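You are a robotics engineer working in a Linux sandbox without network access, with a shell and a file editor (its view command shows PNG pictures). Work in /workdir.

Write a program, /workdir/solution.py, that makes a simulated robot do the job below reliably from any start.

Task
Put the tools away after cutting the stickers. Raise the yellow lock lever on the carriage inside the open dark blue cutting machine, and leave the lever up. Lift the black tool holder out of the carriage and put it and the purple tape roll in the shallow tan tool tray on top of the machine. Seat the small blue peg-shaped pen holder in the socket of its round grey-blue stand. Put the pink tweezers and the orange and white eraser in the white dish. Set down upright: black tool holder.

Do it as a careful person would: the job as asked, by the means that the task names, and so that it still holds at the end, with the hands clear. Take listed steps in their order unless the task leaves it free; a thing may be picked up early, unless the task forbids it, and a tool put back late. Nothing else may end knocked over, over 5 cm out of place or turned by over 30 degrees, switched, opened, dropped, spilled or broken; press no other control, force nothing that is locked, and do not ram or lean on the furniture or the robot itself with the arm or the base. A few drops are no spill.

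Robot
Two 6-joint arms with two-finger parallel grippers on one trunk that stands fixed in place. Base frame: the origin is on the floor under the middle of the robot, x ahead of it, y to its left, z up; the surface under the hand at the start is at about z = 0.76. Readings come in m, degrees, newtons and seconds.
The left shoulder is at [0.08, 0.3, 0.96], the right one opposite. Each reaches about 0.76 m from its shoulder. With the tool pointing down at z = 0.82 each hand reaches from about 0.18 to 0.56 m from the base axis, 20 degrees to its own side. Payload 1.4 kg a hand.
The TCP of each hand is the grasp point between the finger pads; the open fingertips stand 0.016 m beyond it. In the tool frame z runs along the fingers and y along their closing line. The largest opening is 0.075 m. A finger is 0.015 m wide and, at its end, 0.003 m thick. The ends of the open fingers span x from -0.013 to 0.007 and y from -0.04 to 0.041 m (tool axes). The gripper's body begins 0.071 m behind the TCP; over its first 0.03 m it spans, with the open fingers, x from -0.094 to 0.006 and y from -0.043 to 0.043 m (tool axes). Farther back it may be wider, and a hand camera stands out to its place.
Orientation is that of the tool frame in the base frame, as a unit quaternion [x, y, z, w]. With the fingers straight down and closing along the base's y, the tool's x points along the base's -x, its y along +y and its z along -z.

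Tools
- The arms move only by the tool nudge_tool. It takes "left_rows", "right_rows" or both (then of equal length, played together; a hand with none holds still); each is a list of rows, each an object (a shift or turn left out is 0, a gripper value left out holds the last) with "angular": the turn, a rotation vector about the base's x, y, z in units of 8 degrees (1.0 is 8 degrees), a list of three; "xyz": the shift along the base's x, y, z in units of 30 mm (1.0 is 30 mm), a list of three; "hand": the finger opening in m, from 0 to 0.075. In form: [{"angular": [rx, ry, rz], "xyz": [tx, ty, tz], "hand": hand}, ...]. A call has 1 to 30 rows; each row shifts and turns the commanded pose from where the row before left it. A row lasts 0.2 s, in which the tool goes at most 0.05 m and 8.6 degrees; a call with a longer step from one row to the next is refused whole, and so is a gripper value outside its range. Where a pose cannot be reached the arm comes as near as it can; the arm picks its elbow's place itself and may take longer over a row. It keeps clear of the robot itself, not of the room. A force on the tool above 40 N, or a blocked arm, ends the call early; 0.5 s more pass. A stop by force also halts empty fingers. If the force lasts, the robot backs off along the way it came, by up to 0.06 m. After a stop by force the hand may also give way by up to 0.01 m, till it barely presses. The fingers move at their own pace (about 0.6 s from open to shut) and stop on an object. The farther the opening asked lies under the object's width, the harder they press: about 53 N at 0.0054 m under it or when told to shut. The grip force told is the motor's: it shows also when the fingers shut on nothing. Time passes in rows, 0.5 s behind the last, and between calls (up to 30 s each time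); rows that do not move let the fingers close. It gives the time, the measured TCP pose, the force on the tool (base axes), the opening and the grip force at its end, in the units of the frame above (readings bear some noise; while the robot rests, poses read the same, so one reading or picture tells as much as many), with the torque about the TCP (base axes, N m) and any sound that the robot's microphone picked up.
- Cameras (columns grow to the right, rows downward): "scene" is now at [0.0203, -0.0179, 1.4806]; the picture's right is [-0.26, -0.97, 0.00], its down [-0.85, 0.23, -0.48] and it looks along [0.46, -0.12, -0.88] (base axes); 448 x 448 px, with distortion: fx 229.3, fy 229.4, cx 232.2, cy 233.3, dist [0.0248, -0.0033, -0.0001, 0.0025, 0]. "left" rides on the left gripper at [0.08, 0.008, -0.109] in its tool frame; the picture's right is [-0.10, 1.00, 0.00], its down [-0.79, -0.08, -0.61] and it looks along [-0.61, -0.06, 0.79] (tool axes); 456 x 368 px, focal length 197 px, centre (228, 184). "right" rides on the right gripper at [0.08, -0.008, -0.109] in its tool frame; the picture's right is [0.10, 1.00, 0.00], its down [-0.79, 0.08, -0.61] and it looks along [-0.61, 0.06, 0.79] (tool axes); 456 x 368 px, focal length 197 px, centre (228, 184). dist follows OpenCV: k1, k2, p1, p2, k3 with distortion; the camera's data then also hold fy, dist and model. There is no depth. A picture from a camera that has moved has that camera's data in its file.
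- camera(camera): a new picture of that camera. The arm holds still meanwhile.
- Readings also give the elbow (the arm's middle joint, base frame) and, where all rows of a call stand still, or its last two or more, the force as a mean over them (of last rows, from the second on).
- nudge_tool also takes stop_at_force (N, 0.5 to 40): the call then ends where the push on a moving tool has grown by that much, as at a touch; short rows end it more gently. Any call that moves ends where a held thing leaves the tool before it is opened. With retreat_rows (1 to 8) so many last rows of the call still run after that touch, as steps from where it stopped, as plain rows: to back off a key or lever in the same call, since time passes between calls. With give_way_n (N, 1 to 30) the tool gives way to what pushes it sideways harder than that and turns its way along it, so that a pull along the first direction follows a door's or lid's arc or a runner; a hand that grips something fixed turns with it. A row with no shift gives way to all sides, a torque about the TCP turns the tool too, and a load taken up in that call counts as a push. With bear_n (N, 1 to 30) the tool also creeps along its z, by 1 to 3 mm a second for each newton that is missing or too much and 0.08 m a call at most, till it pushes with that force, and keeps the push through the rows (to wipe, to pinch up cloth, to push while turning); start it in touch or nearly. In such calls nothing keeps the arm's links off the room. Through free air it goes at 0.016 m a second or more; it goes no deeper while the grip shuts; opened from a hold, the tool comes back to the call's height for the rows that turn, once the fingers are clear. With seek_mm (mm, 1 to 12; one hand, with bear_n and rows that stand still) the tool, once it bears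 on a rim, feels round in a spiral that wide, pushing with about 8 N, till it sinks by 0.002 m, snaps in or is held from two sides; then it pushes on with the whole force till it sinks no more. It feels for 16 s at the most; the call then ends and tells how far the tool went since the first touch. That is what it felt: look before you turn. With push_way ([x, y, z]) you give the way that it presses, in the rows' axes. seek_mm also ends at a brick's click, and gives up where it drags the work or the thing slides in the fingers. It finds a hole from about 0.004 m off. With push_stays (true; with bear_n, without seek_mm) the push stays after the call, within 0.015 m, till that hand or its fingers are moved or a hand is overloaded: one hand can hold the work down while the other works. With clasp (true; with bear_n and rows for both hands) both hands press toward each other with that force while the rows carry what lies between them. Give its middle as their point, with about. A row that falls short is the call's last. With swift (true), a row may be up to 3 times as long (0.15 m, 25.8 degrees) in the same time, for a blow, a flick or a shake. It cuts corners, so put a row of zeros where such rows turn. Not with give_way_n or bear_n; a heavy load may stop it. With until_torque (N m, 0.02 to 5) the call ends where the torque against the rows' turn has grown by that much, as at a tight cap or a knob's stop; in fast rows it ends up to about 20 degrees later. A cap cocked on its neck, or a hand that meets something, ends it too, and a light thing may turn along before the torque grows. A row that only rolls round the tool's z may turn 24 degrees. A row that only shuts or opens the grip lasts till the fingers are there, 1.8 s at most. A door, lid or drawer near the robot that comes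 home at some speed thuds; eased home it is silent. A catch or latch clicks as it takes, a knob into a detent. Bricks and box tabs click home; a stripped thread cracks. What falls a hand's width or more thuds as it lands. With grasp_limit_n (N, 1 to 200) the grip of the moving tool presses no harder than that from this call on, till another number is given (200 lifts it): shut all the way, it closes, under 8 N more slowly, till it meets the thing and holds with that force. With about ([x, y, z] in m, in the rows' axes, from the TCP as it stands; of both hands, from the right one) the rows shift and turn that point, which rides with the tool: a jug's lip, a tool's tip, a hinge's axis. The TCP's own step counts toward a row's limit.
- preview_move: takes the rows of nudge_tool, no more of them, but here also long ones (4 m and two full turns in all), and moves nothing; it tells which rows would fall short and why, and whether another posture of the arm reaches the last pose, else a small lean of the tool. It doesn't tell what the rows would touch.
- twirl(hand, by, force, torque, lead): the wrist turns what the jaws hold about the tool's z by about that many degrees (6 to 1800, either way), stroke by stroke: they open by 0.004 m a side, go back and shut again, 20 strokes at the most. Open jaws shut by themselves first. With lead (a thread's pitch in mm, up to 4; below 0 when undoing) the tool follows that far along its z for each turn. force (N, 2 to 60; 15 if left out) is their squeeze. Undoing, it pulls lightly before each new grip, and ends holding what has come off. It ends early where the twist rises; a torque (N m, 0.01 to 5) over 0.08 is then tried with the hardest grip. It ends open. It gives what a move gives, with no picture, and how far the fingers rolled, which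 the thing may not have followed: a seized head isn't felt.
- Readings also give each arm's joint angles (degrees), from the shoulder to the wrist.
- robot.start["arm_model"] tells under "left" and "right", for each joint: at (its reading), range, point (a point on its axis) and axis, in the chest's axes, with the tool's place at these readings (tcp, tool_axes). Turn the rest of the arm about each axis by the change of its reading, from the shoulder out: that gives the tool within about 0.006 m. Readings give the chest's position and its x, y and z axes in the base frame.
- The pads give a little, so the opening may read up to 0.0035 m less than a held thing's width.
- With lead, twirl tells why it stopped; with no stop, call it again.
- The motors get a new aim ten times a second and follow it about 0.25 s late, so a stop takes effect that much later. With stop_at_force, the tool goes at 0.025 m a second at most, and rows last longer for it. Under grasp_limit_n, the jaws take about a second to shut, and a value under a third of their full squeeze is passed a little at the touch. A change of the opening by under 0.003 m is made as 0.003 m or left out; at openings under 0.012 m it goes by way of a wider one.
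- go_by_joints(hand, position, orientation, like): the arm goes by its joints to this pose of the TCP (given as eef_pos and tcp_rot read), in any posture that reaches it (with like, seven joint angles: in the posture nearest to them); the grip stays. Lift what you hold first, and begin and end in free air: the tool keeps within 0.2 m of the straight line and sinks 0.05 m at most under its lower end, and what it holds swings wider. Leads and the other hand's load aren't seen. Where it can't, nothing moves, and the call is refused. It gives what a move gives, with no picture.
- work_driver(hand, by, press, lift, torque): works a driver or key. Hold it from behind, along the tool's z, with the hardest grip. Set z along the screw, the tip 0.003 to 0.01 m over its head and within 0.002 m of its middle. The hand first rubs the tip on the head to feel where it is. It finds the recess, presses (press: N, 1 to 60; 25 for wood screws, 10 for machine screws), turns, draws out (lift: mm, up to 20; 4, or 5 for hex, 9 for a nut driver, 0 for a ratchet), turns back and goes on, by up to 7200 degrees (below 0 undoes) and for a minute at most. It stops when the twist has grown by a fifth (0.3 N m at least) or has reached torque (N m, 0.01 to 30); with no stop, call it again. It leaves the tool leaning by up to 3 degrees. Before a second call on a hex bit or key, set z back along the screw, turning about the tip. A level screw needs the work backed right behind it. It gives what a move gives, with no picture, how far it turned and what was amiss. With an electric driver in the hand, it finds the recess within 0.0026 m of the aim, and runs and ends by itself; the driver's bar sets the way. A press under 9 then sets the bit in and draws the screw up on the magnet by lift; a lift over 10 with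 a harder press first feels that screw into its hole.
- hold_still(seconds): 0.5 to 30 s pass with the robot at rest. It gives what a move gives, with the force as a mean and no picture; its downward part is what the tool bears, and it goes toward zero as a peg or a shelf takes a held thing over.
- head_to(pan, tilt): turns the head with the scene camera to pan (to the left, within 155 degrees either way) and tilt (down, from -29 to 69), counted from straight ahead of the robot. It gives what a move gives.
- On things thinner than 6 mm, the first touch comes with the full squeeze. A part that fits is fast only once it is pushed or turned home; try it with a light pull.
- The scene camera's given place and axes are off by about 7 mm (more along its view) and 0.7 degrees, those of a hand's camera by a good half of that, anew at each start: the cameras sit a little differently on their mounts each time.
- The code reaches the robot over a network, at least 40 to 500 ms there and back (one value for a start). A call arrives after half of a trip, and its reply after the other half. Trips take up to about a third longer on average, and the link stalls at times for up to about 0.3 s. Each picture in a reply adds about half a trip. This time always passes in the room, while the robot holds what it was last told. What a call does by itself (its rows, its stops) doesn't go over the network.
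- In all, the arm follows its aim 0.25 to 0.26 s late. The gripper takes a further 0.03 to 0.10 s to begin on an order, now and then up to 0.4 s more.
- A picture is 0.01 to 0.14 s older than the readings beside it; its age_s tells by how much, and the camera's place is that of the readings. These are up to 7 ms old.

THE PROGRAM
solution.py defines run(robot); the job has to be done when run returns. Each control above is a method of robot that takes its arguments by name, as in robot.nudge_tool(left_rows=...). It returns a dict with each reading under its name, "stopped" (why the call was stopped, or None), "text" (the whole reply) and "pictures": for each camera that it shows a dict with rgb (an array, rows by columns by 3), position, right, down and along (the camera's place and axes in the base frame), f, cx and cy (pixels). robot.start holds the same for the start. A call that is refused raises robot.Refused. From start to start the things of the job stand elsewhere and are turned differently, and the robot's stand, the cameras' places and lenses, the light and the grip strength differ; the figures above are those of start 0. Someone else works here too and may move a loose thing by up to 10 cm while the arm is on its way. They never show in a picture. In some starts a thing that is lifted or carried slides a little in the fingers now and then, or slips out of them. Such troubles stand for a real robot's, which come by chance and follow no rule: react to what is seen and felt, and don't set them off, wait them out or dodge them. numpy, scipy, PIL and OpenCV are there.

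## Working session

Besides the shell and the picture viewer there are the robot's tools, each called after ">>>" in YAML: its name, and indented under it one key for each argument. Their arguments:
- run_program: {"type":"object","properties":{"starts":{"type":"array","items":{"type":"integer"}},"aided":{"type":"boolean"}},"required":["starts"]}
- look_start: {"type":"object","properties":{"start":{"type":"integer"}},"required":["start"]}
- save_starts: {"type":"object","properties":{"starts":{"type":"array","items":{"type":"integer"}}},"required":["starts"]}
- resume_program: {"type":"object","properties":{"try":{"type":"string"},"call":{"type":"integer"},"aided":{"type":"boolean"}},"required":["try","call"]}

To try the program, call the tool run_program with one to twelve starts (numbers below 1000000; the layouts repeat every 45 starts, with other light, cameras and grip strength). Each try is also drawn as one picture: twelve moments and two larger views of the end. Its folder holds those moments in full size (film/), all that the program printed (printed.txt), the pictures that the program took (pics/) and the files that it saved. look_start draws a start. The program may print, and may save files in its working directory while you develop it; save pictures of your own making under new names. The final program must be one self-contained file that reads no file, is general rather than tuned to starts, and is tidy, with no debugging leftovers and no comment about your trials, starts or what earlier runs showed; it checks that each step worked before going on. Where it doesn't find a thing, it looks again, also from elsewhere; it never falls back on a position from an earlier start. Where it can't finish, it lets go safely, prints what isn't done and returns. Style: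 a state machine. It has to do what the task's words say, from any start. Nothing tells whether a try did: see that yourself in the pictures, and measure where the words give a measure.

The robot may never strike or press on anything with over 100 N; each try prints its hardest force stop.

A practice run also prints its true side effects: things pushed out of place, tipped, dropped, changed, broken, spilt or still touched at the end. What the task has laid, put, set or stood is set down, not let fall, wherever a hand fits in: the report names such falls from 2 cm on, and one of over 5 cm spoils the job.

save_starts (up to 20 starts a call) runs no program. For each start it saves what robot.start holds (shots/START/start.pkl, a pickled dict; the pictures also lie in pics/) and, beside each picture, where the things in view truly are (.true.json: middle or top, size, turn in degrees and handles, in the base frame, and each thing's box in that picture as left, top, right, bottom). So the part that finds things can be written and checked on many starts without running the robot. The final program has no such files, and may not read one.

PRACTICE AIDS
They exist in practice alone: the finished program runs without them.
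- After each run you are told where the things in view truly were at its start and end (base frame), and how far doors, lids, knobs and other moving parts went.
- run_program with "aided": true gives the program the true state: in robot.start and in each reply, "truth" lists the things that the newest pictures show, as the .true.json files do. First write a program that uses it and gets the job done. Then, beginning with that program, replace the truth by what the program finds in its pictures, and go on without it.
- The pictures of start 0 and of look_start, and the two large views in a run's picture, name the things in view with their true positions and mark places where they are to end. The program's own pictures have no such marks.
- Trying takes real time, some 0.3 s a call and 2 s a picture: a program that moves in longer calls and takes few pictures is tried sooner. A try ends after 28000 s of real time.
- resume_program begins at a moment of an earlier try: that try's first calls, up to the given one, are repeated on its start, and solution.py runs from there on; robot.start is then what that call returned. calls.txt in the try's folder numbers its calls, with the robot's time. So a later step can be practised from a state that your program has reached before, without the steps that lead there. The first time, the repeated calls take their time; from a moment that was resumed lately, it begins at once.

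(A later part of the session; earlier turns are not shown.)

```bash
cd /workdir && cat src/p5*.py
```

```text
# ---------------------------------------------------------------- the loose things

class Colour:
    """A range of hue (degrees from red toward blue), of saturation and of light.

    A faint colour is one that the machine has too, so it only counts beside the machine.
    """

    def __init__(self, hue=(-180, 180), saturation=(0, 9), light=(15, 999), faint=False):
        self.ranges, self.faint = np.array([hue, saturation, light], float), faint

    def mask(self, picture):
        light, red, blue = tints(cv2.GaussianBlur(picture.layers, (0, 0), 0.8))
        values = np.dstack([np.arctan2(blue, red) / DEG, np.hypot(red, blue), light])
        mask = ((values >= self.ranges[:, 0]) & (values <= self.ranges[:, 1])).all(2) & ~picture.blind
        return mask & ~picture.covered(MACHINE_PARTS, picture.pose, 1) if self.faint else mask


class Kind:
    """How a thing looks and can rest. Its frame has z up and the origin under its middle.

    Its parts have one of the colours; its trim, if any, is a second colour with parts of its own.
    The contrasts are those of the parts, and maybe of the trim, to what lies behind. A rest is a
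    tilt about y (degrees), the origin's height (mm) and whether the heading shows. Least is the
    fit that a sighting needs where the thing isn't known to be.
    """

    def __init__(self, name, colours, parts, contrasts, trim=None, rests=((0, 0, False),), least=0.65):
        self.name, self.colours, self.contrasts, self.trim = name, colours, contrasts, trim
        self.rests, self.least = rests, least
        self.coloured = np.concatenate(parts)
        self.parts = parts + (trim[1] if trim else [])
        self.points = np.concatenate(self.parts)
        self.middle = (self.points.min(0) + self.points.max(0)) / 2

    def match(self, pose, picture, camera, doubt):
        """The pose refined until the thing's outline lies on the picture's, and the share of it found."""
        middle = apply(pose, self.middle)
        outline = Outline([apply(pose, part) for part in self.parts[:len(self.contrasts)]], self.contrasts)
        match = search(outline, picture, camera, doubt, middle)
        return camera @ inverse(match.camera) @ pose, match.score * (match.count >= 14)


PEG_TOP = [lathe((13.5, 29.5), (13.5, 32)), lathe((8.7, 32), (8.7, 48.7), (7.6, 50))]
PEG_BARREL = [lathe((8.5, 29.5), (8.5, 13.5), (6, 9), (4.5, 0))]
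PEG_RESTS = ((0, 0, False), (73, 4.3, True), (105, 21.5, True))

HOLDER = Kind("black tool holder", [Colour(saturation=(0, 0.1), light=(5, most)) for most in (42, 60, 85)],
              PEG_TOP + [lathe((8, 29.5), (8, 6.5), (5.2, 0))], [(-0.4, 0, 0)] * 3, None, PEG_RESTS)
PEN = Kind("pen holder",
           [Colour((85, 112), (0.3, 9)), Colour((65, 104), (0.13, 9), faint=True),
            Colour((60, 125), (0.1, 9), faint=True)],
           PEG_TOP, [(0, 0, 0.35)] * 2, (Colour(saturation=(0, 0.11), light=(30, 999)), PEG_BARREL),
           PEG_RESTS, 0.55)
TAPE = Kind("tape roll", [Colour((55, 90), (0.12, 0.5), (30, 999))], [lathe((23.2, 0), (23.2, 15))], [(0, 0, 0.25)])
STAND = Kind("stand", [Colour((138, 180), (0.08, 0.35), (22, 999))],
             [lathe((30, 0), (30, 3), (14, 10)), lathe((13.5, 10), (13.5, 30))], [(0, -0.15, 0.15)] * 2)
DISH = Kind("dish", [Colour(saturation=(0, 0.08), light=(least, 999)) for least in (85, 120)],
            [lathe((30, 0), (50, 18), (60.6, 38), (59.6, 41))], [(0.6, 0, 0)])
TWEEZERS = Kind("tweezers", [Colour((3, 42), (0.16, 9), (30, 999))],
                [np.r_[cuboid([-63], (-4.3, 4.3), (0, 2)), cuboid([20], (-5.1, 5.1), (0, 5))],
                 np.r_[cuboid([20], (-3.5, 3.5), (0, 5)), cuboid([51], (-1.5, 1.5), (0, 6))]],
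                [(0, 0.25, 0.22)] * 2,
                (Colour(saturation=(0, 0.15), light=(50, 999)), [cuboid((53, 63), (0, 4), (0, 6))]),
                ((0, 0, True),), 0.5)
ERASER = Kind("eraser", [Colour((-62, -20), (0.48, 9), (28, 999)), Colour((-48, -20), (0.36, 9), (75, 999))],
              [cuboid((-29, 8), (-11.1, 11.1), (0, 12))], [(0, 0.23, -0.16), (0.3, -0.05, 0)],
              (Colour(saturation=(0, 0.15), light=(60, 999)), [cuboid((-31, 31), (-10.3, 10.3), (0.8, 11.2))]),
              ((0, 0, True),), 0.5)

# Level surfaces from the highest down: height, then the ranges of x and y.
SURFACES = ((TRAY_FLOOR, (0.035, 0.112), (-0.01, 0.21)), (0.894, (0.013, 0.14), (-0.265, 0.265)),
            (COVER_TOP, (-0.203, -0.06), (-0.229, 0.229)), (0.792, (-0.06, 0.14), (-0.23, 0.23)),
            (TABLE, (TABLE_EDGE - 0.03, 0.15), (-0.65, 0.65)))


class Sighting:
    """A thing's pose in the machine's frame, the height that it rests on, and how well it fitted."""

    def __init__(self, kind, pose, floor, score):
        self.kind, self.pose, self.floor, self.score = kind, pose, floor, score
        self.middle = apply(pose, kind.middle)
        self.upright = pose[2, 2] > 0.9
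        self.in_sleeve = floor == SLEEVE[2]

    def abreast_of(self, earlier, picture):
        """This sighting without a small shift along the view, which shows poorly from low down."""
        along = unit((self.middle - picture.pose[:3, 3]) * [1, 1, 0])
        shift = along @ (earlier.middle - self.middle)
        return Sighting(self.kind, moved(self.pose, along * shift * (abs(shift) < 0.025)), self.floor, self.score)


def centroid(mask):
    return np.argwhere(mask).mean(0)[::-1]


def fit_blob(kind, picture, blob, trim, window, surfaces):
    """The resting pose in which the thing covers the blob best."""
    corner = np.array([window[1].start, window[0].start])
    seen, open_view = centroid(blob) + corner, ~picture.blind[window]

    def attempt(rest, heading):
        rotation = yawed(heading) @ turn([0, rest[0] * DEG, 0])
        middle = rotation @ kind.coloured.mean(0) + UP * rest[1] * MM
        for floor, xs, ys in surfaces:
            x, y, height = picture.hits(seen, floor + middle[2])
            if xs[0] < x < xs[1] and ys[0] < y < ys[1]:
                break
        else:
            return Sighting(kind, frame(), TABLE, 0.0), heading, rest
        pose = frame(rotation, [x - middle[0], y - middle[1], floor + rest[1] * MM])
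        for _ in range(3):
            camera = inverse(pose) @ picture.pose
            drawn = picture.covered([kind.coloured], camera, window=window) & open_view
            if drawn.any():
                shift = picture.hits(seen, height) - picture.hits(centroid(drawn) + corner, height)
                pose = moved(pose, np.clip(shift, -0.03, 0.03))
        score = (drawn & blob).sum() / (drawn | blob).sum()
        if kind.trim:
            expected = picture.covered(kind.trim[1], camera, window=window) & open_view & ~drawn
            score *= 1 - 0.4 * (expected & ~trim).sum() / (expected.sum() + 0.2 * blob.sum())
        score *= 0.5 + 0.5 * picture.shows(picture.pixels(kind.points, camera), 0).mean()
        return Sighting(kind, pose, floor, score), heading, rest

    def best(attempts):
        return max(attempts, key=lambda result: result[0].score)

    sighting, heading, rest = best(attempt(rest, heading) for rest in kind.rests
                                   for heading in range(0, 360 if rest[2] else 1, 12))
    if rest[2] and sighting.score > 0.25:
        sighting = best(attempt(rest, heading + step) for step in np.arange(-9, 9.1, 1.5))[0]
    return sighting


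def sightings(kind, picture, surfaces=SURFACES):
    """All places where the picture seems to show the thing, the best first."""
    trim = (kind.trim[0] if kind.trim else Colour()).mask(picture)
    size = np.linalg.norm(np.ptp(kind.coloured, axis=0))
    found = []
    for colour in kind.colours:
        if any(sighting.score > 0.75 for sighting in found):
            break
        mask = cv2.morphologyEx(colour.mask(picture).astype(np.uint8), cv2.MORPH_CLOSE, np.ones((3, 3)))
        for contour in cv2.findContours(mask, cv2.RETR_LIST, cv2.CHAIN_APPROX_SIMPLE)[0]:
            middle, radius = cv2.minEnclosingCircle(contour)
            depth = apply(inverse(picture.pose), picture.hits(np.array(middle), TABLE + 0.02))[2]
            share = 2 * (radius + 0.5) * min(depth, 1.2) / picture.focal[0] / size
            if radius < 1.2 or not 0.25 < share < 8 or cv2.contourArea(contour, True) > 0:
                continue
            (x, y), reach = np.round(middle).astype(int), int(3 * radius + 6)
            window = np.s_[max(y - reach, 0):y + reach, max(x - reach, 0):x + reach]
            blob = cv2.fillConvexPoly(np.zeros_like(mask), cv2.convexHull(contour), 1)[window] > 0
            blob &= ~picture.blind[window]
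            if (mask[window] & blob).sum() > 0.4 * blob.sum():
                found.append(fit_blob(kind, picture, blob, trim[window], window, surfaces))
    distinct = []
    for sighting in sorted(found, key=lambda sighting: -sighting.score):
        if sighting.score > 0.3 and all(np.linalg.norm(sighting.middle - s.middle) > 0.03 for s in distinct):
            distinct.append(sighting)
    return distinct


def level(height):
    """One endless level surface."""
    return ((height, (-9, 9), (-9, 9)),)


LEVER_COLOUR = Colour((-85, -52), (0.25, 9), (25, 999))
LEVER_PARTS = [cuboid((-13.7, -2), (-6.9, -2.1), (840, 848.7)), cuboid((-14.5, 0), (-8.3, -0.7), (835.7, 840.7))]
CARRIAGE = Outline([cuboid((17, 22), (-14, 33), (817.5, 865.5))], [(0.7, 0, 0)])


def lever_angle(picture, shift):
    """How far the lock lever stands open (degrees), given the carriage's shift along y; None if unseen."""
    parts = LEVER_PARTS + [cuboid((0, 13), (-8.3, -0.7), (835.7, 840.7))]
    camera = moved(picture.pose, [0, -shift, 0])
    near = picture.covered([cuboid((-16, 18), (-36, 2), (832, 852))], camera, 2)
    yellow = LEVER_COLOUR.mask(picture) & near
    fits = []
    for angle in range(0, LEVER_OPEN + 1, 5):
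        swing = twisted(frame(), np.r_[UP * angle * DEG, 0, 0, 0], LEVER_PIVOT)
        drawn = picture.covered([apply(swing, part) for part in parts], camera) & ~picture.blind
        fits.append(((drawn & yellow).sum() / max((drawn | yellow).sum(), 1), angle))
    return max(fits)[1] if max(fits)[0] > 0.3 else None


def in_tray(place):
    return (abs(place[:2] - [0.074, 0.1]) < [0.025, 0.095]).all()


def stands_in_tray(picture, place):
    """Whether the black holder's upright outline shows about at this place in the tray."""
    camera = moved(picture.pose, -np.r_[place[:2], TRAY_FLOOR])
    match = search(Outline(HOLDER.parts, (-0.5, 0, 0)), picture, camera, doubt_of(0, (4, 4, 1.5)), np.zeros(3))
    trace("  holder match %.2f" % match.score, match.count, match.twist[3:] * 1e3)  # dev
    return match.score > 0.5 and match.count > 10


def seen_in_dish(kind, picture, dish):
    """Whether most of the thing's colour shows inside the dish's rim."""
    inside = picture.covered([apply(dish.pose, lathe((58, 40)))], picture.pose)
    colour = np.any([colour.mask(picture) for colour in kind.colours], axis=0)
    resting = moved(dish.pose, 0.015 * UP)
    area = np.mean([picture.covered([apply(resting @ frame(yawed(heading)), kind.coloured)], picture.pose).sum()
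                    for heading in (0, 45, 90, 135)])
    return (colour & inside).sum() > 0.25 * area
```

```bash
cd /workdir && cat src/p6*.py
```

```text
# ---------------------------------------------------------------- obstacles
# An obstacle is an upright prism: x, y, heading, half length, half width, ring, radius, top.
# It fills all within its radius of a rectangle or, if it is hollow, of a ring round that.

def block(xs, ys, top, place=np.eye(4)):
    middle = apply(place, [np.mean(xs) * MM, np.mean(ys) * MM, 0])
    return (*middle[:2], heading_of(place), (np.ptp(xs) / 2 - 4) * MM, (np.ptp(ys) / 2 - 4) * MM,
            0, 4 * MM, top * MM)


FURNITURE = [
    block((-2000, 2000), (-2000, 2000), 760),                                     # table
    block((-203, -50), (-229, 229), 795.5), block((-60, 140), (-230, 230), 792),  # cover, bed
    block((15, 140), (-230, 230), 886), block((15, 39), (-230, 230), 894),        # tray, its rim
    block((109, 140), (-230, 230), 894), block((15, 140), (206, 267), 895),
    block((15, 140), (-267, -6), 895), block((22, 125), (-225, -28), 927),        # control panel
    block((-70, 0), (230, 267), 845), block((-45, 140), (230, 267), 895),         # side panels
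    block((-70, 0), (-267, -230), 845), block((-45, 140), (-267, -230), 895),
    (*SLEEVE[:2], 0, 0, 0, 0, 13 * MM, 0.8335),
]
ROBOT_STAND = [((-70, 165), (-405, 405), 900), ((0, 130), (240, 360), 1010), ((0, 130), (-360, -240), 1010)]
DISH_SHAPE = np.array([(0, 5), (22, 5), (33, 8), (47, 20), (56, 39), (60, 41)]) * MM


def prisms(sighting):
    """A thing as obstacles."""
    if sighting.kind is DISH:
        return [(*sighting.middle[:2], 0, 0, 0, ring * MM, radius * MM, sighting.floor + top * MM)
                for ring, radius, top in ((0, 40, 6), (48, 8, 15), (53, 5, 27), (57.5, 3, 41))]
    level, rows = frame(yawed(heading_of(sighting.pose))), []
    for part in sighting.kind.parts:
        points = apply(inverse(level) @ sighting.pose, part)
        middle, half = (points.min(0) + points.max(0)) / 2, np.ptp(points, axis=0) / 2
        radius = half[:2].min()
        rows.append((*apply(level, middle)[:2], heading_of(level), *(half[:2] - radius), 0, radius,
                     middle[2] + half[2]))
    return rows


def gaps(poses, spheres, obstacles):
    """For each pose, the distance of each of the spheres that ride on it to the nearest obstacle."""
    x, y, heading, half_length, half_width, ring, radius, top = np.transpose(obstacles)
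    points = apply(poses[..., None, :, :], spheres[:, :3])[..., None]
    x, y, above = points[..., 0, :] - x, points[..., 1, :] - y, points[..., 2, :] - top
    cos, sin = np.cos(heading * DEG), np.sin(heading * DEG)
    beside = abs(np.hypot(np.maximum(abs(x * cos + y * sin) - half_length, 0),
                          np.maximum(abs(y * cos - x * sin) - half_width, 0)) - ring) - radius
    distance = np.hypot(np.maximum(beside, 0), np.maximum(above, 0)) + np.minimum(np.maximum(beside, above), 0)
    return distance.min(-1) - spheres[:, 3]


def hand_spheres(arm, opening):
    """Spheres (x, y, z, radius in the tool frame) that cover the hand, its camera and the wrist."""
    fingers = (((-5, 5), 1.5, 14, 2), ((-14, 4), 2, 4, 3), ((-21, 4), 3, -6, 3), ((-35, 2), 7, -25, 6),
               ((-48, 0), 11, -45, 9), ((-62, -30, -2), 13, -63, 11))
    rows = [(x, side * (opening / MM / 2 + y), z, radius)
            for xs, y, z, radius in fingers for x in xs for side in (-1, 1)]
    rows += [(x, y, -85, 15) for x in (-80, -44, -8) for y in (-32, 0, 32)]
    rows += [(-44, 0, -120, 33), (-44, 0, -165, 33), (-44, 0, -215, 45), (15, 0, -120, 10), (48, 0, -120, 10),
             (82, 8 * arm.sign, -112, 18)]
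    return np.array(rows) * MM


# ---------------------------------------------------------------- planning

class Grip:
    """A way to hold a thing, with lengths in mm and angles in degrees.

    The fingers go round it at the opening and shut on its width, with their tips that far above
    its foot and the pad's point over one of the spots along its x. They come from one of the
    sides; a skew from that side is one that a round thing doesn't mind or a light one turns by.
    """

    def __init__(self, width, opening, tips, force, pad=(-1, 0, 9), spots=(0,), sides=(0,),
                 skews=range(0, 360, 10), rolls=(0,), leans=range(-40, 69, 3), cost=0):
        self.width, self.opening, self.force = width * MM, opening * MM, force
        spot, side, skew, lean, roll = np.array(list(product(spots, sides, skews, leans, rolls))).T
        rotation = turn(np.outer(roll, [DEG, 0, 0])) @ aim(0, lean)
        origin = -rotation @ pad * MM
        corners = cuboid((-7, 7), (-width / 2 - 2, width / 2 + 2), [16])
        origin[:, 2] = tips * MM - (rotation[:, 2] @ corners.T).min(1)
        place = np.outer(spot, [MM, 0, 0])
        self.tools = frame(yawed(side + skew), place) @ frame(rotation, origin)
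        self.holds = inverse(frame(yawed(side), place) @ frame(rotation, origin))
        self.costs = cost + (roll / 10) ** 2 + ((spot - spots[0]) / 20) ** 2

    def fits(self, opening):
        """Whether shut fingers with this opening have the thing between them."""
        return 0.4 * self.width < opening < self.width + 4 * MM


ROLLS = (-24, -12, 0, 12, 24)
PEG_GRIPS = [Grip(17.4, 40, 33, 200), Grip(17.4, 29, 33, 200, cost=2)]
SLEEVE_GRIPS = [Grip(17.4, 30, tips, 200, (-1, 0, 10), leans=range(50, 69, 2), cost=cost)
                for tips, cost in ((33, 0), (36, 1.5))]
GRIPS = {
    HOLDER: PEG_GRIPS,
    PEN: PEG_GRIPS,
    TAPE: [Grip(45.5, 66, 1.5, 20), Grip(45.5, 58, 1.5, 20, rolls=(-12, 0, 12), cost=3)],
    TWEEZERS: [Grip(10.5, 27, 0.5, 200, (3, 0, 13), (5, 25, -15, -30), (0, 180), (0,), ROLLS),
               Grip(10.5, 36, 0.5, 200, (3, 0, 13), (5,), (0, 180), (-35, -20, 20, 35), ROLLS, cost=5)],
    ERASER: [Grip(22.5, 42, 1.5, 20, (-1, 0, 9), (-4, -16, 14), (0, 180), (0,), ROLLS),
             Grip(61, 75, 1.5, 20, (-1, 0, 9), (1,), (90, 270), (0,), (0,), cost=3),
             Grip(22.5, 50, 1.5, 20, (-1, 0, 9), (-4,), (0, 180), (-25, 25), ROLLS, cost=5)],
}


class Load:
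    """A thing in the hand: its grip, and its pose in the tool frame."""

    def __init__(self, kind, grip, pose):
        self.kind, self.grip, self.pose = kind, grip, pose

    def spheres(self):
        points = apply(self.pose, self.kind.points[::1 + len(self.kind.points) // 40])
        return np.c_[points, np.full(len(points), 2 * MM)]


def spread(centres, tilts=((0, 0),), shifts=((0, 0),)):
    """Poses round the centres at every heading, tilted about and shifted (mm) along their x and y."""
    rows = np.array([(*centre, *shift, 0, *tilt, 0, heading) for centre, shift, tilt, heading
                     in product(centres, shifts, tilts, range(0, 360, 10))])
    poses = frame(yawed(rows[:, 9]), rows[:, :3]) @ frame(turn(rows[:, 6:9] * DEG), rows[:, 3:6] * MM)
    return poses, np.linalg.norm(rows[:, 6:9], axis=1)


def lowered(poses, points, surface):
    """The poses moved down or up until one of the points touches the surface, a function of places."""
    points = apply(poses[:, None], points)
    return moved(poses, np.outer((surface(points) - points[..., 2]).max(1), UP))


def dish_goals(kind, things):
    dish = things[DISH]

    def bowl(points):
        radius = np.linalg.norm(points[..., :2] - dish.middle[:2], axis=-1)
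        return dish.floor + np.interp(radius, *DISH_SHAPE.T, right=0)

    if kind is TWEEZERS:
        poses = spread([dish.middle], product([0], (-34, -24, -17, -10, 10, 17, 24, 34)),
                       product((-22, 22), (-11, 11)))[0]
    else:
        tilts = [*product((-22, -11, 11, 22), [0]), *product([0], (-44, -33, -22, -11, 0, 11, 22, 33, 44))]
        poses = spread([dish.middle], tilts, [*product([0], (-26, -15, 0, 15, 26)), (-15, 0), (15, 0)])[0]
    poses = lowered(poses, np.linspace(kind.points, kind.points * [0, 1, 1], 12).reshape(-1, 3), bowl)
    falls = np.repeat([0, 7 * MM, 14 * MM], len(poses))
    poses = moved(np.tile(poses, (3, 1, 1)), np.outer(falls, UP))
    costs = (poses[:, 2, 3] - poses[:, 2, 3].min() + falls) / 0.006
    if kind is ERASER and TWEEZERS in things:
        ends = apply((inverse(things[TWEEZERS].pose) @ poses)[:, None], [(-0.03, 0, 0), (0.03, 0, 0)])[..., 1]
        costs += np.maximum(0.025 - abs(ends).min(1) * (ends.prod(1) > 0), 0) / 0.006
    return poses, costs


def goals(kind, things):
    """The poses in which a thing may be let go where it belongs, and a cost for each."""
    if kind is PEN:
        poses, tilts = spread([things[STAND].pose[:3, 3] + 4 * MM * UP])
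        return poses, tilts
    if kind is HOLDER:
        spots = [(x, y, TRAY_FLOOR) for x, y in ((0.07, 0.04), (0.07, 0.16), (0.057, 0.025), (0.057, 0.175))]
        poses, tilts = spread(spots, ((0, 0), (0, -2)))
        return poses, (0.07 - poses[:, 0, 3]) / 0.01 + 2 * tilts
    if kind is TAPE:
        ys = np.array([0.04, 0.07, 0.1, 0.13, 0.16])
        ys = ys[abs(ys - things[HOLDER].middle[1]) > 0.07] if HOLDER in things else ys
        poses, tilts = spread([(0.072, y, TRAY_FLOOR) for y in ys], product([0], (-26, -19, -12, -6, 0)))
        return lowered(poses, kind.points, lambda points: TRAY_FLOOR), (tilts / 12) ** 2
    return dish_goals(kind, things)


def spare_places(kind, things, arm):
    """Free places to put a thing down on the way, from which this arm can take it on."""
    spots = [(-0.29, y, TABLE) for y in np.arange(-0.24, 0.25, 0.06)]
    spots += [(-0.14, y, COVER_TOP) for y in np.arange(-0.15, 0.16, 0.06) if kind is not PEN]
    others = np.reshape([thing.middle for thing in things.values() if thing.kind is not kind], (-1, 3))
    spots = [spot for spot in spots if (np.linalg.norm(others - spot, axis=1) > 0.1).all()]
    poses = spread(spots)[0]
    away = (poses[:, :3, 3] - arm.shoulder) * [1, 1, 0]
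    askew = np.cross(unit(away), poses[:, :3, 0])[:, 2] * (kind in (TWEEZERS, ERASER))
    return poses, ((np.linalg.norm(away, axis=1) - 0.45) / 0.08) ** 2 + 3 * askew ** 2


def raised(arm, poses, height):
    """The poses lifted, and drawn in a little toward the shoulder so as to stay within reach."""
    inward = unit((arm.shoulder - poses[..., :3, 3]) * [1, 1, 0])
    return moved(poses, height * (UP + 0.2 * inward))


def withdrawn(pose, length):
    """The pose moved up and back along the fingers."""
    return moved(pose, length * unit(UP - pose[:3, 2]))


def rate(arm, poses, opening, obstacles):
    """What speaks against each tool pose: obstacles, a strained arm, a poor view. Inf rules it out."""
    costs = np.full(len(poses), np.inf)
    within = np.linalg.norm(apply(poses, WRIST) - arm.shoulder, axis=1) < 0.625
    spheres = hand_spheres(arm, opening)
    scale = np.clip(spheres[:, 3], 2 * MM, 6 * MM)
    near = np.nonzero(within & (poses[:, 2, 2] < 0))[0]
    room = gaps(poses[near], spheres, obstacles) / scale
    near, room = near[room.min(1) > -0.3], room[room.min(1) > -0.3]
    if len(near):
        poses, hovering = poses[near], raised(arm, poses[near], 0.04)
        angles, reached = arm.solve(poses, arm.facing(poses))
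        above, reached_above = arm.solve(hovering, angles)
        marks = apply(inverse(hovering @ arm.mount)[:, None], np.r_[MACHINE.start, MACHINE.end])
        in_view = (abs(marks[..., :2]) < 0.95 * marks[..., 2:]).all(-1).sum(1)
        lean = np.arccos(np.minimum(-poses[:, 2, 2], 1)) / DEG
        cost = (np.exp(-room) @ scale / (2 * MM) + np.maximum(arm.strain(angles), arm.strain(above))
                + 2 * np.exp(-in_view / 8) + ((lean - 25) / 30) ** 2)
        costs[near] = np.where(reached & reached_above, cost, np.inf)
    return costs


def viewpoints(arm, point, obstacles):
    """Tool poses from which the hand's camera sees the point from well above, and a cost for each."""
    heading, lean, back = np.array(list(product(range(0, 360, 15), range(10, 71, 12), (0.06, 0.12, 0.19, 0.27)))).T
    height = max(point[2] + 0.12, 0.93 if arm.oriented else 1.0)
    poses = frame(aim(heading, lean), [*point[:2], height] - yawed(heading)[:, :, 0] * back[:, None])
    down = unit(apply(inverse(poses @ arm.mount), point))[:, 1]
    room = gaps(poses, hand_spheres(arm, 0.075), obstacles).min(1)
    return poses, (rate(arm, poses, 0.075, obstacles) + 10 * back + (np.maximum(down - 0.1, -0.1) / 0.4) ** 2
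                   + 10 * (abs(down) > 0.55) + 20 * np.maximum(1 - room / 0.03, 0))


def alike(poses, pose):
    """Which of the poses are turned nearly like this one."""
    return np.linalg.norm(twist_between(poses, pose)[:, :3], axis=1) < 25 * DEG


def plan_poke(arms, first, last, obstacles):
    """The arm and the tool's axes that suit best for moving the shut fingertips between two points."""
    rotations = aim(*np.array(list(product(range(-45, -14, 5), range(49, 68, 3)))).T)
    starts, ends = (frame(rotations, point - rotations @ [0, 0, 0.016]) for point in (first, last))
    awkward = 6 * abs(twist_between(starts, frame(aim(-20, 55)))[:, :3]).sum(1)
    costs = [rate(arm, starts, 0, obstacles) + rate(arm, ends, 0, FURNITURE[:1]) + awkward for arm in arms]
    side, number = np.unravel_index(np.argmin(costs), np.shape(costs))
    return arms[side], rotations[number]


def plan_release(arm, load, targets, obstacles):
    """The cost and the tool pose of the best way to set the load down at one of the targets."""
    order = np.argsort(targets[1])
    least, best = np.inf, None
    for batch in np.array_split(order, 1 + len(order) // 500):
        if targets[1][batch[0]] + 1 < least:
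            poses = targets[0][batch] @ inverse(load.pose)
            costs = targets[1][batch] + rate(arm, poses, load.grip.width + 8 * MM, obstacles)
            if costs.min() < least:
                least, best = costs.min(), poses[costs.argmin()]
    return least, best


class Plan:
    """Which arm takes a thing, with which tool pose in the thing's frame, and the load that it then has."""

    def __init__(self, arm, tool, load):
        self.arm, self.tool, self.load = arm, tool, load


def plan_grasp(arms, sighting, targets, obstacles, target_obstacles, failures):
    """The best plan for taking a thing so that it can be set down at one of the targets, or None.

    It shuns tool poses like those that have failed, and fingertips beyond the table's edge.
    """
    options = []
    for arm, grip in product(arms, SLEEVE_GRIPS if sighting.in_sleeve else GRIPS[sighting.kind]):
        poses = sighting.pose @ grip.tools
        tips = apply(poses[:, None], cuboid([0], np.array([-0.5, 0.5]) * grip.opening / MM, [16]))
        overhang = ((tips[..., 0] < TABLE_EDGE + 5 * MM) & (tips[..., 2] < TABLE + 0.01)).any(1)
        costs = (grip.costs + rate(arm, poses, grip.opening, obstacles) + 6 * overhang
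                 + sum(3 * alike(poses, failure) for failure in failures))
        options += [(costs[i], Plan(arm, grip.tools[i], Load(sighting.kind, grip, grip.holds[i])))
                    for i in np.nonzero(costs < np.inf)[0]]
    least, best, tried = np.inf, None, set()
    for cost, plan in sorted(options, key=lambda option: option[0]):
        key = (plan.arm, plan.load.grip, *np.round(plan.load.pose[:3, 2], 2))
        if key not in tried and cost + 1 < least:
            tried.add(key)
            total = cost + plan_release(plan.arm, plan.load, targets, target_obstacles)[0]
            if total < least:
                least, best = total, plan
    return best


def plan_route(arm, angles, spheres, obstacles):
    """Postures that take the hand to these joint angles, no higher than it needs to keep clear."""
    ends = np.array([arm.angles, angles])
    poses = arm.as_true(ends)[0]
    best, route = -np.inf, None
    for height in (0, 0.86, 0.9, 0.94, 0.98, 1.02, 1.06, 1.1):
        raised = arm.solve(moved(poses, np.outer(np.maximum(height - poses[:, 2, 3], 0), UP)), ends)[0]
        corners = np.array([ends[0], *raised, ends[1]])
        room = gaps(arm.as_true(np.linspace(corners[:-1], corners[1:], 24, axis=1))[0], spheres, obstacles).min(-1)
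        margin = min(room[1].min() - 0.025, room[0].min() - min(room[0, 0], 0.025) + 3 * MM,
                     room[2].min() - min(room[2, -1], 0.025) + 3 * MM)
        if margin > best:
            best, route = margin, corners[1:]
        if margin >= 0:
            break
    if best < -0.02:
        raise Setback(f"the {arm.side} arm has no clear way there")
    return route
```

```bash
cd /workdir && sed -n 1,300p src/p7*.py
```

```text
# ---------------------------------------------------------------- the job

LEVER = "lever"
CHORES = {HOLDER: "the tray", TAPE: "the tray", PEN: "its stand", TWEEZERS: "the dish", ERASER: "the dish"}
CONTAINERS = {PEN: STAND, TWEEZERS: DISH, ERASER: DISH}
MOST_TRIES = 8
MOST_SETBACKS = 45

# The fingertip's way (mm) in behind the lever's tab, and round the pivot with it.
LEVER_VIEW = np.array([-48, 10, 868]) * MM
LEVER_APPROACH = np.array([(-20, 6, 845.5), (-10.5, 5, 845)]) * MM
LEVER_SWEEP = np.array([(-10, -4, 845), (-8.5, -11, 844.5), (-5.5, -17, 844), (-1, -22, 844), (5, -25, 844),
                        (10, -26, 844)]) * MM
LEVER_RETREAT = np.array([-20, -20, 848]) * MM
# The holder's way (mm) out of the sleeve, clear of the housing's lip above it.
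SLEEVE_EXIT = np.array([(0, 0, 25), (-3, 0, 33), (-8, 0, 39), (-35, 0, 48)]) * MM
# The nib's way round the socket's wall, a point for each row; it draws the loose stand to its middle.
STIRRING = np.array([yawed(30 * row) @ [np.interp(row, (0, 2, 12, 27, 29), (2, 5.5, 4.8, 4.3, 0)), 0, 20.5]
                     for row in range(30)]) * MM
# Places to look at for a thing that is missing.
LOOKOUTS = [np.array([x, y, TABLE]) for x, y in product((-0.28, -0.1), (0.42, -0.42, 0.14, -0.14))]
LOOKOUTS.append(np.array([0.07, 0.1, TRAY_FLOOR]))


def apart(one, other):
    """The level distance between two places."""
    return np.linalg.norm((one - other)[:2])


class Job:
    """The state machine: each state is a method that returns the next one."""

    def __init__(self, robot):
        self.robot = robot
        self.arms = [Arm(robot, "left"), Arm(robot, "right")]
        self.direction = robot.start["head pan, tilt"][0]
        self.located = False
        self.carriage = 0.0
        self.things, self.last_places = {HOLDER: self.holder_in_sleeve()}, {}
        self.done, self.tries, self.failures = set(), Counter(), defaultdict(list)
        self.chore = self.arm = self.plan = self.release = None

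    def run(self):
        state, setbacks = self.prepare, 0
        while state:
            trace("==", state.__name__, getattr(self.chore, "name", self.chore))  # dev
            try:
                state = state()
            except (Setback, self.robot.Refused) as trouble:
                print("Setback:", trouble)
                trace("SETBACK", trouble)  # dev
                self.tries[self.chore] += 1
                setbacks += 1
                state = self.recover if setbacks < MOST_SETBACKS else self.give_up
        self.report()

    def report(self):
        if LEVER not in self.done:
            print("Not done: raising the lock lever.")
        for kind, place in CHORES.items():
            if kind not in self.done:
                print(f"Not done: putting the {kind.name} in {place}.")

    # states

    def prepare(self):
        """Calibrates the hands' cameras against the wall."""
        for arm in self.arms:
            arm.glide(moved(arm.pose, 0.1 * UP), speed=0.15)
            for heading, lean in ((0, 60), (30 * arm.sign, 70), (-20 * arm.sign, 75)):
                arm.swing(arm.solve(frame(aim(heading, lean), [0.45, 0.33 * arm.sign, 1.1]))[0])
                if arm.calibrate_camera():
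                    break
            self.park(arm)
        return self.survey

    def survey(self):
        """Looks over the table with the head, with both arms out of the way."""
        for arm in self.arms:
            self.park(arm)
        chores = [kind for kind in CHORES if kind not in self.done]
        unseen = [kind for kind in (DISH, STAND, TAPE, ERASER, TWEEZERS, PEN)
                  if kind in chores or kind in map(CONTAINERS.get, chores)]
        for pan, tilt in ((0, 54), (-20, 48), (20, 60), (-45, 50), (45, 50)):
            if self.located and not unseen:
                break
            self.robot.head_to(pan=self.direction + pan, tilt=tilt)
            shot = self.robot.camera(camera="scene")["pictures"]["scene"]
            picture = Picture(shot, colour_cast(shot["rgb"]))
            if self.place_head_camera(picture):
                unseen = [kind for kind in unseen if not self.notice(kind, picture) and kind not in self.things]
        return self.choose if self.located else None

    def choose(self):
        """Takes up the first step that is still open."""
        for self.chore in (LEVER, *CHORES):
            locked = self.chore is HOLDER and LEVER not in self.done
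            if self.chore not in self.done and self.tries[self.chore] < MOST_TRIES and not locked:
                return self.unlock if self.chore is LEVER else self.approach
        return None

    def unlock(self):
        """Swings the lock lever open with the tips of the shut fingers."""
        arm, rotation = plan_poke(self.arms, LEVER_APPROACH[0], LEVER_SWEEP[-1], self.obstacles())

        def tip_at(*points):
            return frame(rotation, np.squeeze(points) + [0, self.carriage, 0] - rotation @ [0, 0, 0.016])

        self.use(arm, SLEEVE)
        self.travel(tip_at(LEVER_VIEW + [-0.025, 0, 0.03]))
        arm.look()
        arm.fingers(0, 20)
        arm.glide(tip_at(LEVER_VIEW))
        for _ in range(3):
            angle = lever_angle(self.find_carriage(), self.carriage)
            trace("lever angle", angle)  # dev
            if angle is None:
                raise Setback("the lock lever can't be seen")
            if angle >= LEVER_OPEN - 10:
                self.done.add(LEVER)
                return self.choose
            for point in LEVER_APPROACH:
                arm.glide(tip_at(point), speed=0.025)
                self.find_carriage()
                arm.settle(tip_at(point))
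            arm.glide(*tip_at(*LEVER_SWEEP), speed=0.015, learn=False)
            arm.glide(*tip_at(LEVER_RETREAT, LEVER_VIEW), speed=0.04)
        raise Setback("the lock lever did not open")

    def hunt(self):
        """Looks for a missing thing with the hands' cameras, first where it last was."""
        kind = CONTAINERS[self.chore] if self.chore in self.things else self.chore
        places = LOOKOUTS
        if kind in self.last_places:
            last = self.last_places[kind]
            places = [last] + sorted(LOOKOUTS, key=lambda place: apart(place, last))
        for place in places:
            self.use(self.nearest_arm(place))
            for picture in self.views(place, 1):
                if kind in CHORES and self.is_placed(kind, picture):
                    self.done.add(kind)
                    return self.survey
                if self.notice(kind, picture):
                    return self.approach
        if kind is HOLDER:
            self.things[HOLDER] = self.holder_in_sleeve()
        self.tries[self.chore] += 2
        raise Setback(f"the {kind.name} can't be found")

    def approach(self):
        """Brings the open hand over the thing, following it if it has been moved."""
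        kind = self.chore
        if kind not in self.things or CONTAINERS.get(kind, kind) not in self.things:
            return self.hunt
        planned = self.things[kind]
        self.plan = self.direct_plan()
        if not planned.in_sleeve:
            self.use(self.plan.arm if self.plan else self.nearest_arm(planned.middle))
            self.find(kind, self.views(planned.middle, 2))
        for _ in range(4):
            if self.plan is None or self.has_moved(planned, 0.015):
                planned = self.things[kind]
                self.plan = self.direct_plan() or self.plan_by_stages()
            trace("plan", self.plan.arm.side, describe(self.grasp_pose()))  # dev
            self.use(self.plan.arm, planned.middle)
            if planned.in_sleeve:
                return self.extract
            self.travel(raised(self.arm, self.grasp_pose(), 0.06))
            self.arm.fingers(self.plan.load.grip.opening)
            self.find(kind, [self.arm.look()])
            if not self.has_moved(planned, 0.015):
                return self.grasp
        raise Setback(f"the {kind.name} does not keep still")

    def extract(self):
        """Takes the holder by its head and draws it out of the sleeve."""
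        arm, before = self.arm, np.array([-0.02, 0, 0.006])
        self.travel(moved(self.grasp_pose(), [-0.045, 0, 0.02]))
        arm.fingers(self.plan.load.grip.opening)
        self.find_carriage()
        arm.glide(moved(self.grasp_pose(), before), speed=0.03)
        self.find_carriage()
        arm.settle(moved(self.grasp_pose(), before))
        arm.glide(moved(self.grasp_pose(), 2 * MM * UP), speed=0.02)
        arm.look()
        arm.settle(self.grasp_pose(), 0.8 * MM)
        self.close_on_thing()
        start = arm.pose
        arm.glide(moved(start, SLEEVE_EXIT[0]), speed=0.015, learn=False)
        trace("  lifted", fmt(start, arm.pose))  # dev
        if arm.pose[2, 3] - start[2, 3] < 0.008:
            arm.glide(start, speed=0.02, learn=False)
            self.let_go()
            self.done.discard(LEVER)
            raise Setback("the holder does not come out")
        arm.glide(*moved(start, SLEEVE_EXIT[1:]), speed=0.02, learn=False)
        return self.carry

    def grasp(self):
        """Sinks round the thing after a last look, shuts the fingers and lifts it."""
        arm, kind, planned = self.arm, self.chore, self.things[self.chore]
        arm.glide(raised(arm, self.grasp_pose(), 0.022), speed=0.05)
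        picture = arm.look()
        if self.notice(kind, picture) and kind in (TWEEZERS, ERASER):
            self.things[kind] = self.things[kind].abreast_of(planned, picture)
        if self.has_moved(planned, 0.01):
            raise Setback(f"the {kind.name} has been moved")
        arm.settle(raised(arm, self.grasp_pose(), 0.022), 1.5 * MM)
        if kind in (HOLDER, PEN):
            arm.glide(self.grasp_pose(), speed=0.025)
            arm.settle(self.grasp_pose())
        else:
            arm.glide(moved(self.grasp_pose(), 6 * MM * UP), speed=0.025)
            arm.settle(moved(self.grasp_pose(), 6 * MM * UP), 1.5 * MM)
            arm.touch_down(self.grasp_pose(), 0.011)
            arm.relax()
        self.close_on_thing()
        arm.glide(raised(arm, arm.pose, 0.045), speed=0.04, learn=False)
        return self.carry

    def carry(self):
        """Brings the thing over its place, following the stand or the dish if that has been moved."""
        kind, container = self.chore, CONTAINERS.get(self.chore)
        for _ in range(4):
            if container and container not in self.things or not self.hover(goals(kind, self.things)):
                return self.put_aside
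            if not container:
                self.arm.look()
                return self.set_down
            planned = self.things[container]
            picture = self.find(container, self.glances(planned.middle))
            if container is DISH:
                self.things[DISH] = self.things[DISH].abreast_of(planned, picture)
            if not self.has_moved(planned, 0.015):
                self.release = moved(self.release, self.things[container].middle - planned.middle)
                self.travel(raised(self.arm, self.release, 0.045))
                return self.seat if container is STAND else self.set_down
        raise Setback(f"the {container.name} does not keep still")

    def seat(self):
        """Centres the stand with the pen holder's nib, and sinks the barrel into the socket."""
        arm, planned = self.arm, self.things[STAND]
        arm.glide(moved(self.release, 0.032 * UP), speed=0.04)
        self.notice(STAND, arm.look())
        if self.has_moved(planned, 0.008):
            raise Setback("the stand has been moved")
        aim_at = moved(self.release, self.things[STAND].middle - planned.middle)
        inward = unit((arm.shoulder - aim_at[:3, 3]) * [1, 1, 0]) * MM
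        for length, angle in ((0, 0), (5, 0), (5, 180), (5, 90), (5, -90), (9, 0), (9, 180)):
            self.release = moved(aim_at, length * yawed(angle) @ inward)
            arm.settle(moved(self.release, 0.032 * UP))
            if arm.sink(moved(self.release, 0.019 * UP), 4 * MM):
                break
        else:
            raise Setback("the nib misses the socket")
        for bias in (0.6, 1.4, 0, 2, 1):
            arm.glide(moved(self.release, STIRRING[-1]), speed=0.02, learn=False)
            arm.follow(arm.reach(moved(self.release, STIRRING)), learn=False)
            arm.settle(moved(self.release, 0.0195 * UP + bias * inward), 0.6 * MM)
            if arm.sink(moved(self.release, 0.009 * UP + bias * inward), 4.5 * MM):
                self.lay_down(0.002)
                return self.check
        raise Setback("the pen holder does not enter the socket")

    def set_down(self):
        self.descend()
        return self.check

    def put_aside(self):
        """Puts the thing on a free place, to take it anew or with the other hand."""
        self.tries[self.chore] += 1
        if not self.hover(self.spare_places()):
            raise Setback(f"there is no free place for the {self.chore.name}")
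        self.arm.look()
        self.descend()
        return self.survey

    def check(self):
        """Looks whether the thing is where it belongs, and whether its neighbour still is."""
        kind = self.chore
        doubtful = [other for other in self.done & set(CHORES) if CHORES[other] == CHORES[kind]] + [kind]
        self.done.add(kind)
        for picture in self.views(self.things[kind].middle, 3):
            doubtful = [other for other in doubtful if not self.is_placed(other, picture)]
            trace("doubtful", [other.name for other in doubtful])  # dev
            if not doubtful:
                break
            self.done -= {other for other in doubtful if CONTAINERS.get(other) is DISH and self.notice(other, picture)}
        for other in doubtful:
            if CONTAINERS.get(other) is not DISH:
                self.done.discard(other)
                self.lose(other)
        if not self.done.issuperset(doubtful):
            raise Setback(f"not all is in {CHORES[kind]}")
        return self.survey

    def recover(self):
        """Gets the hand back into free air, and goes on with what it holds or looks anew."""
```

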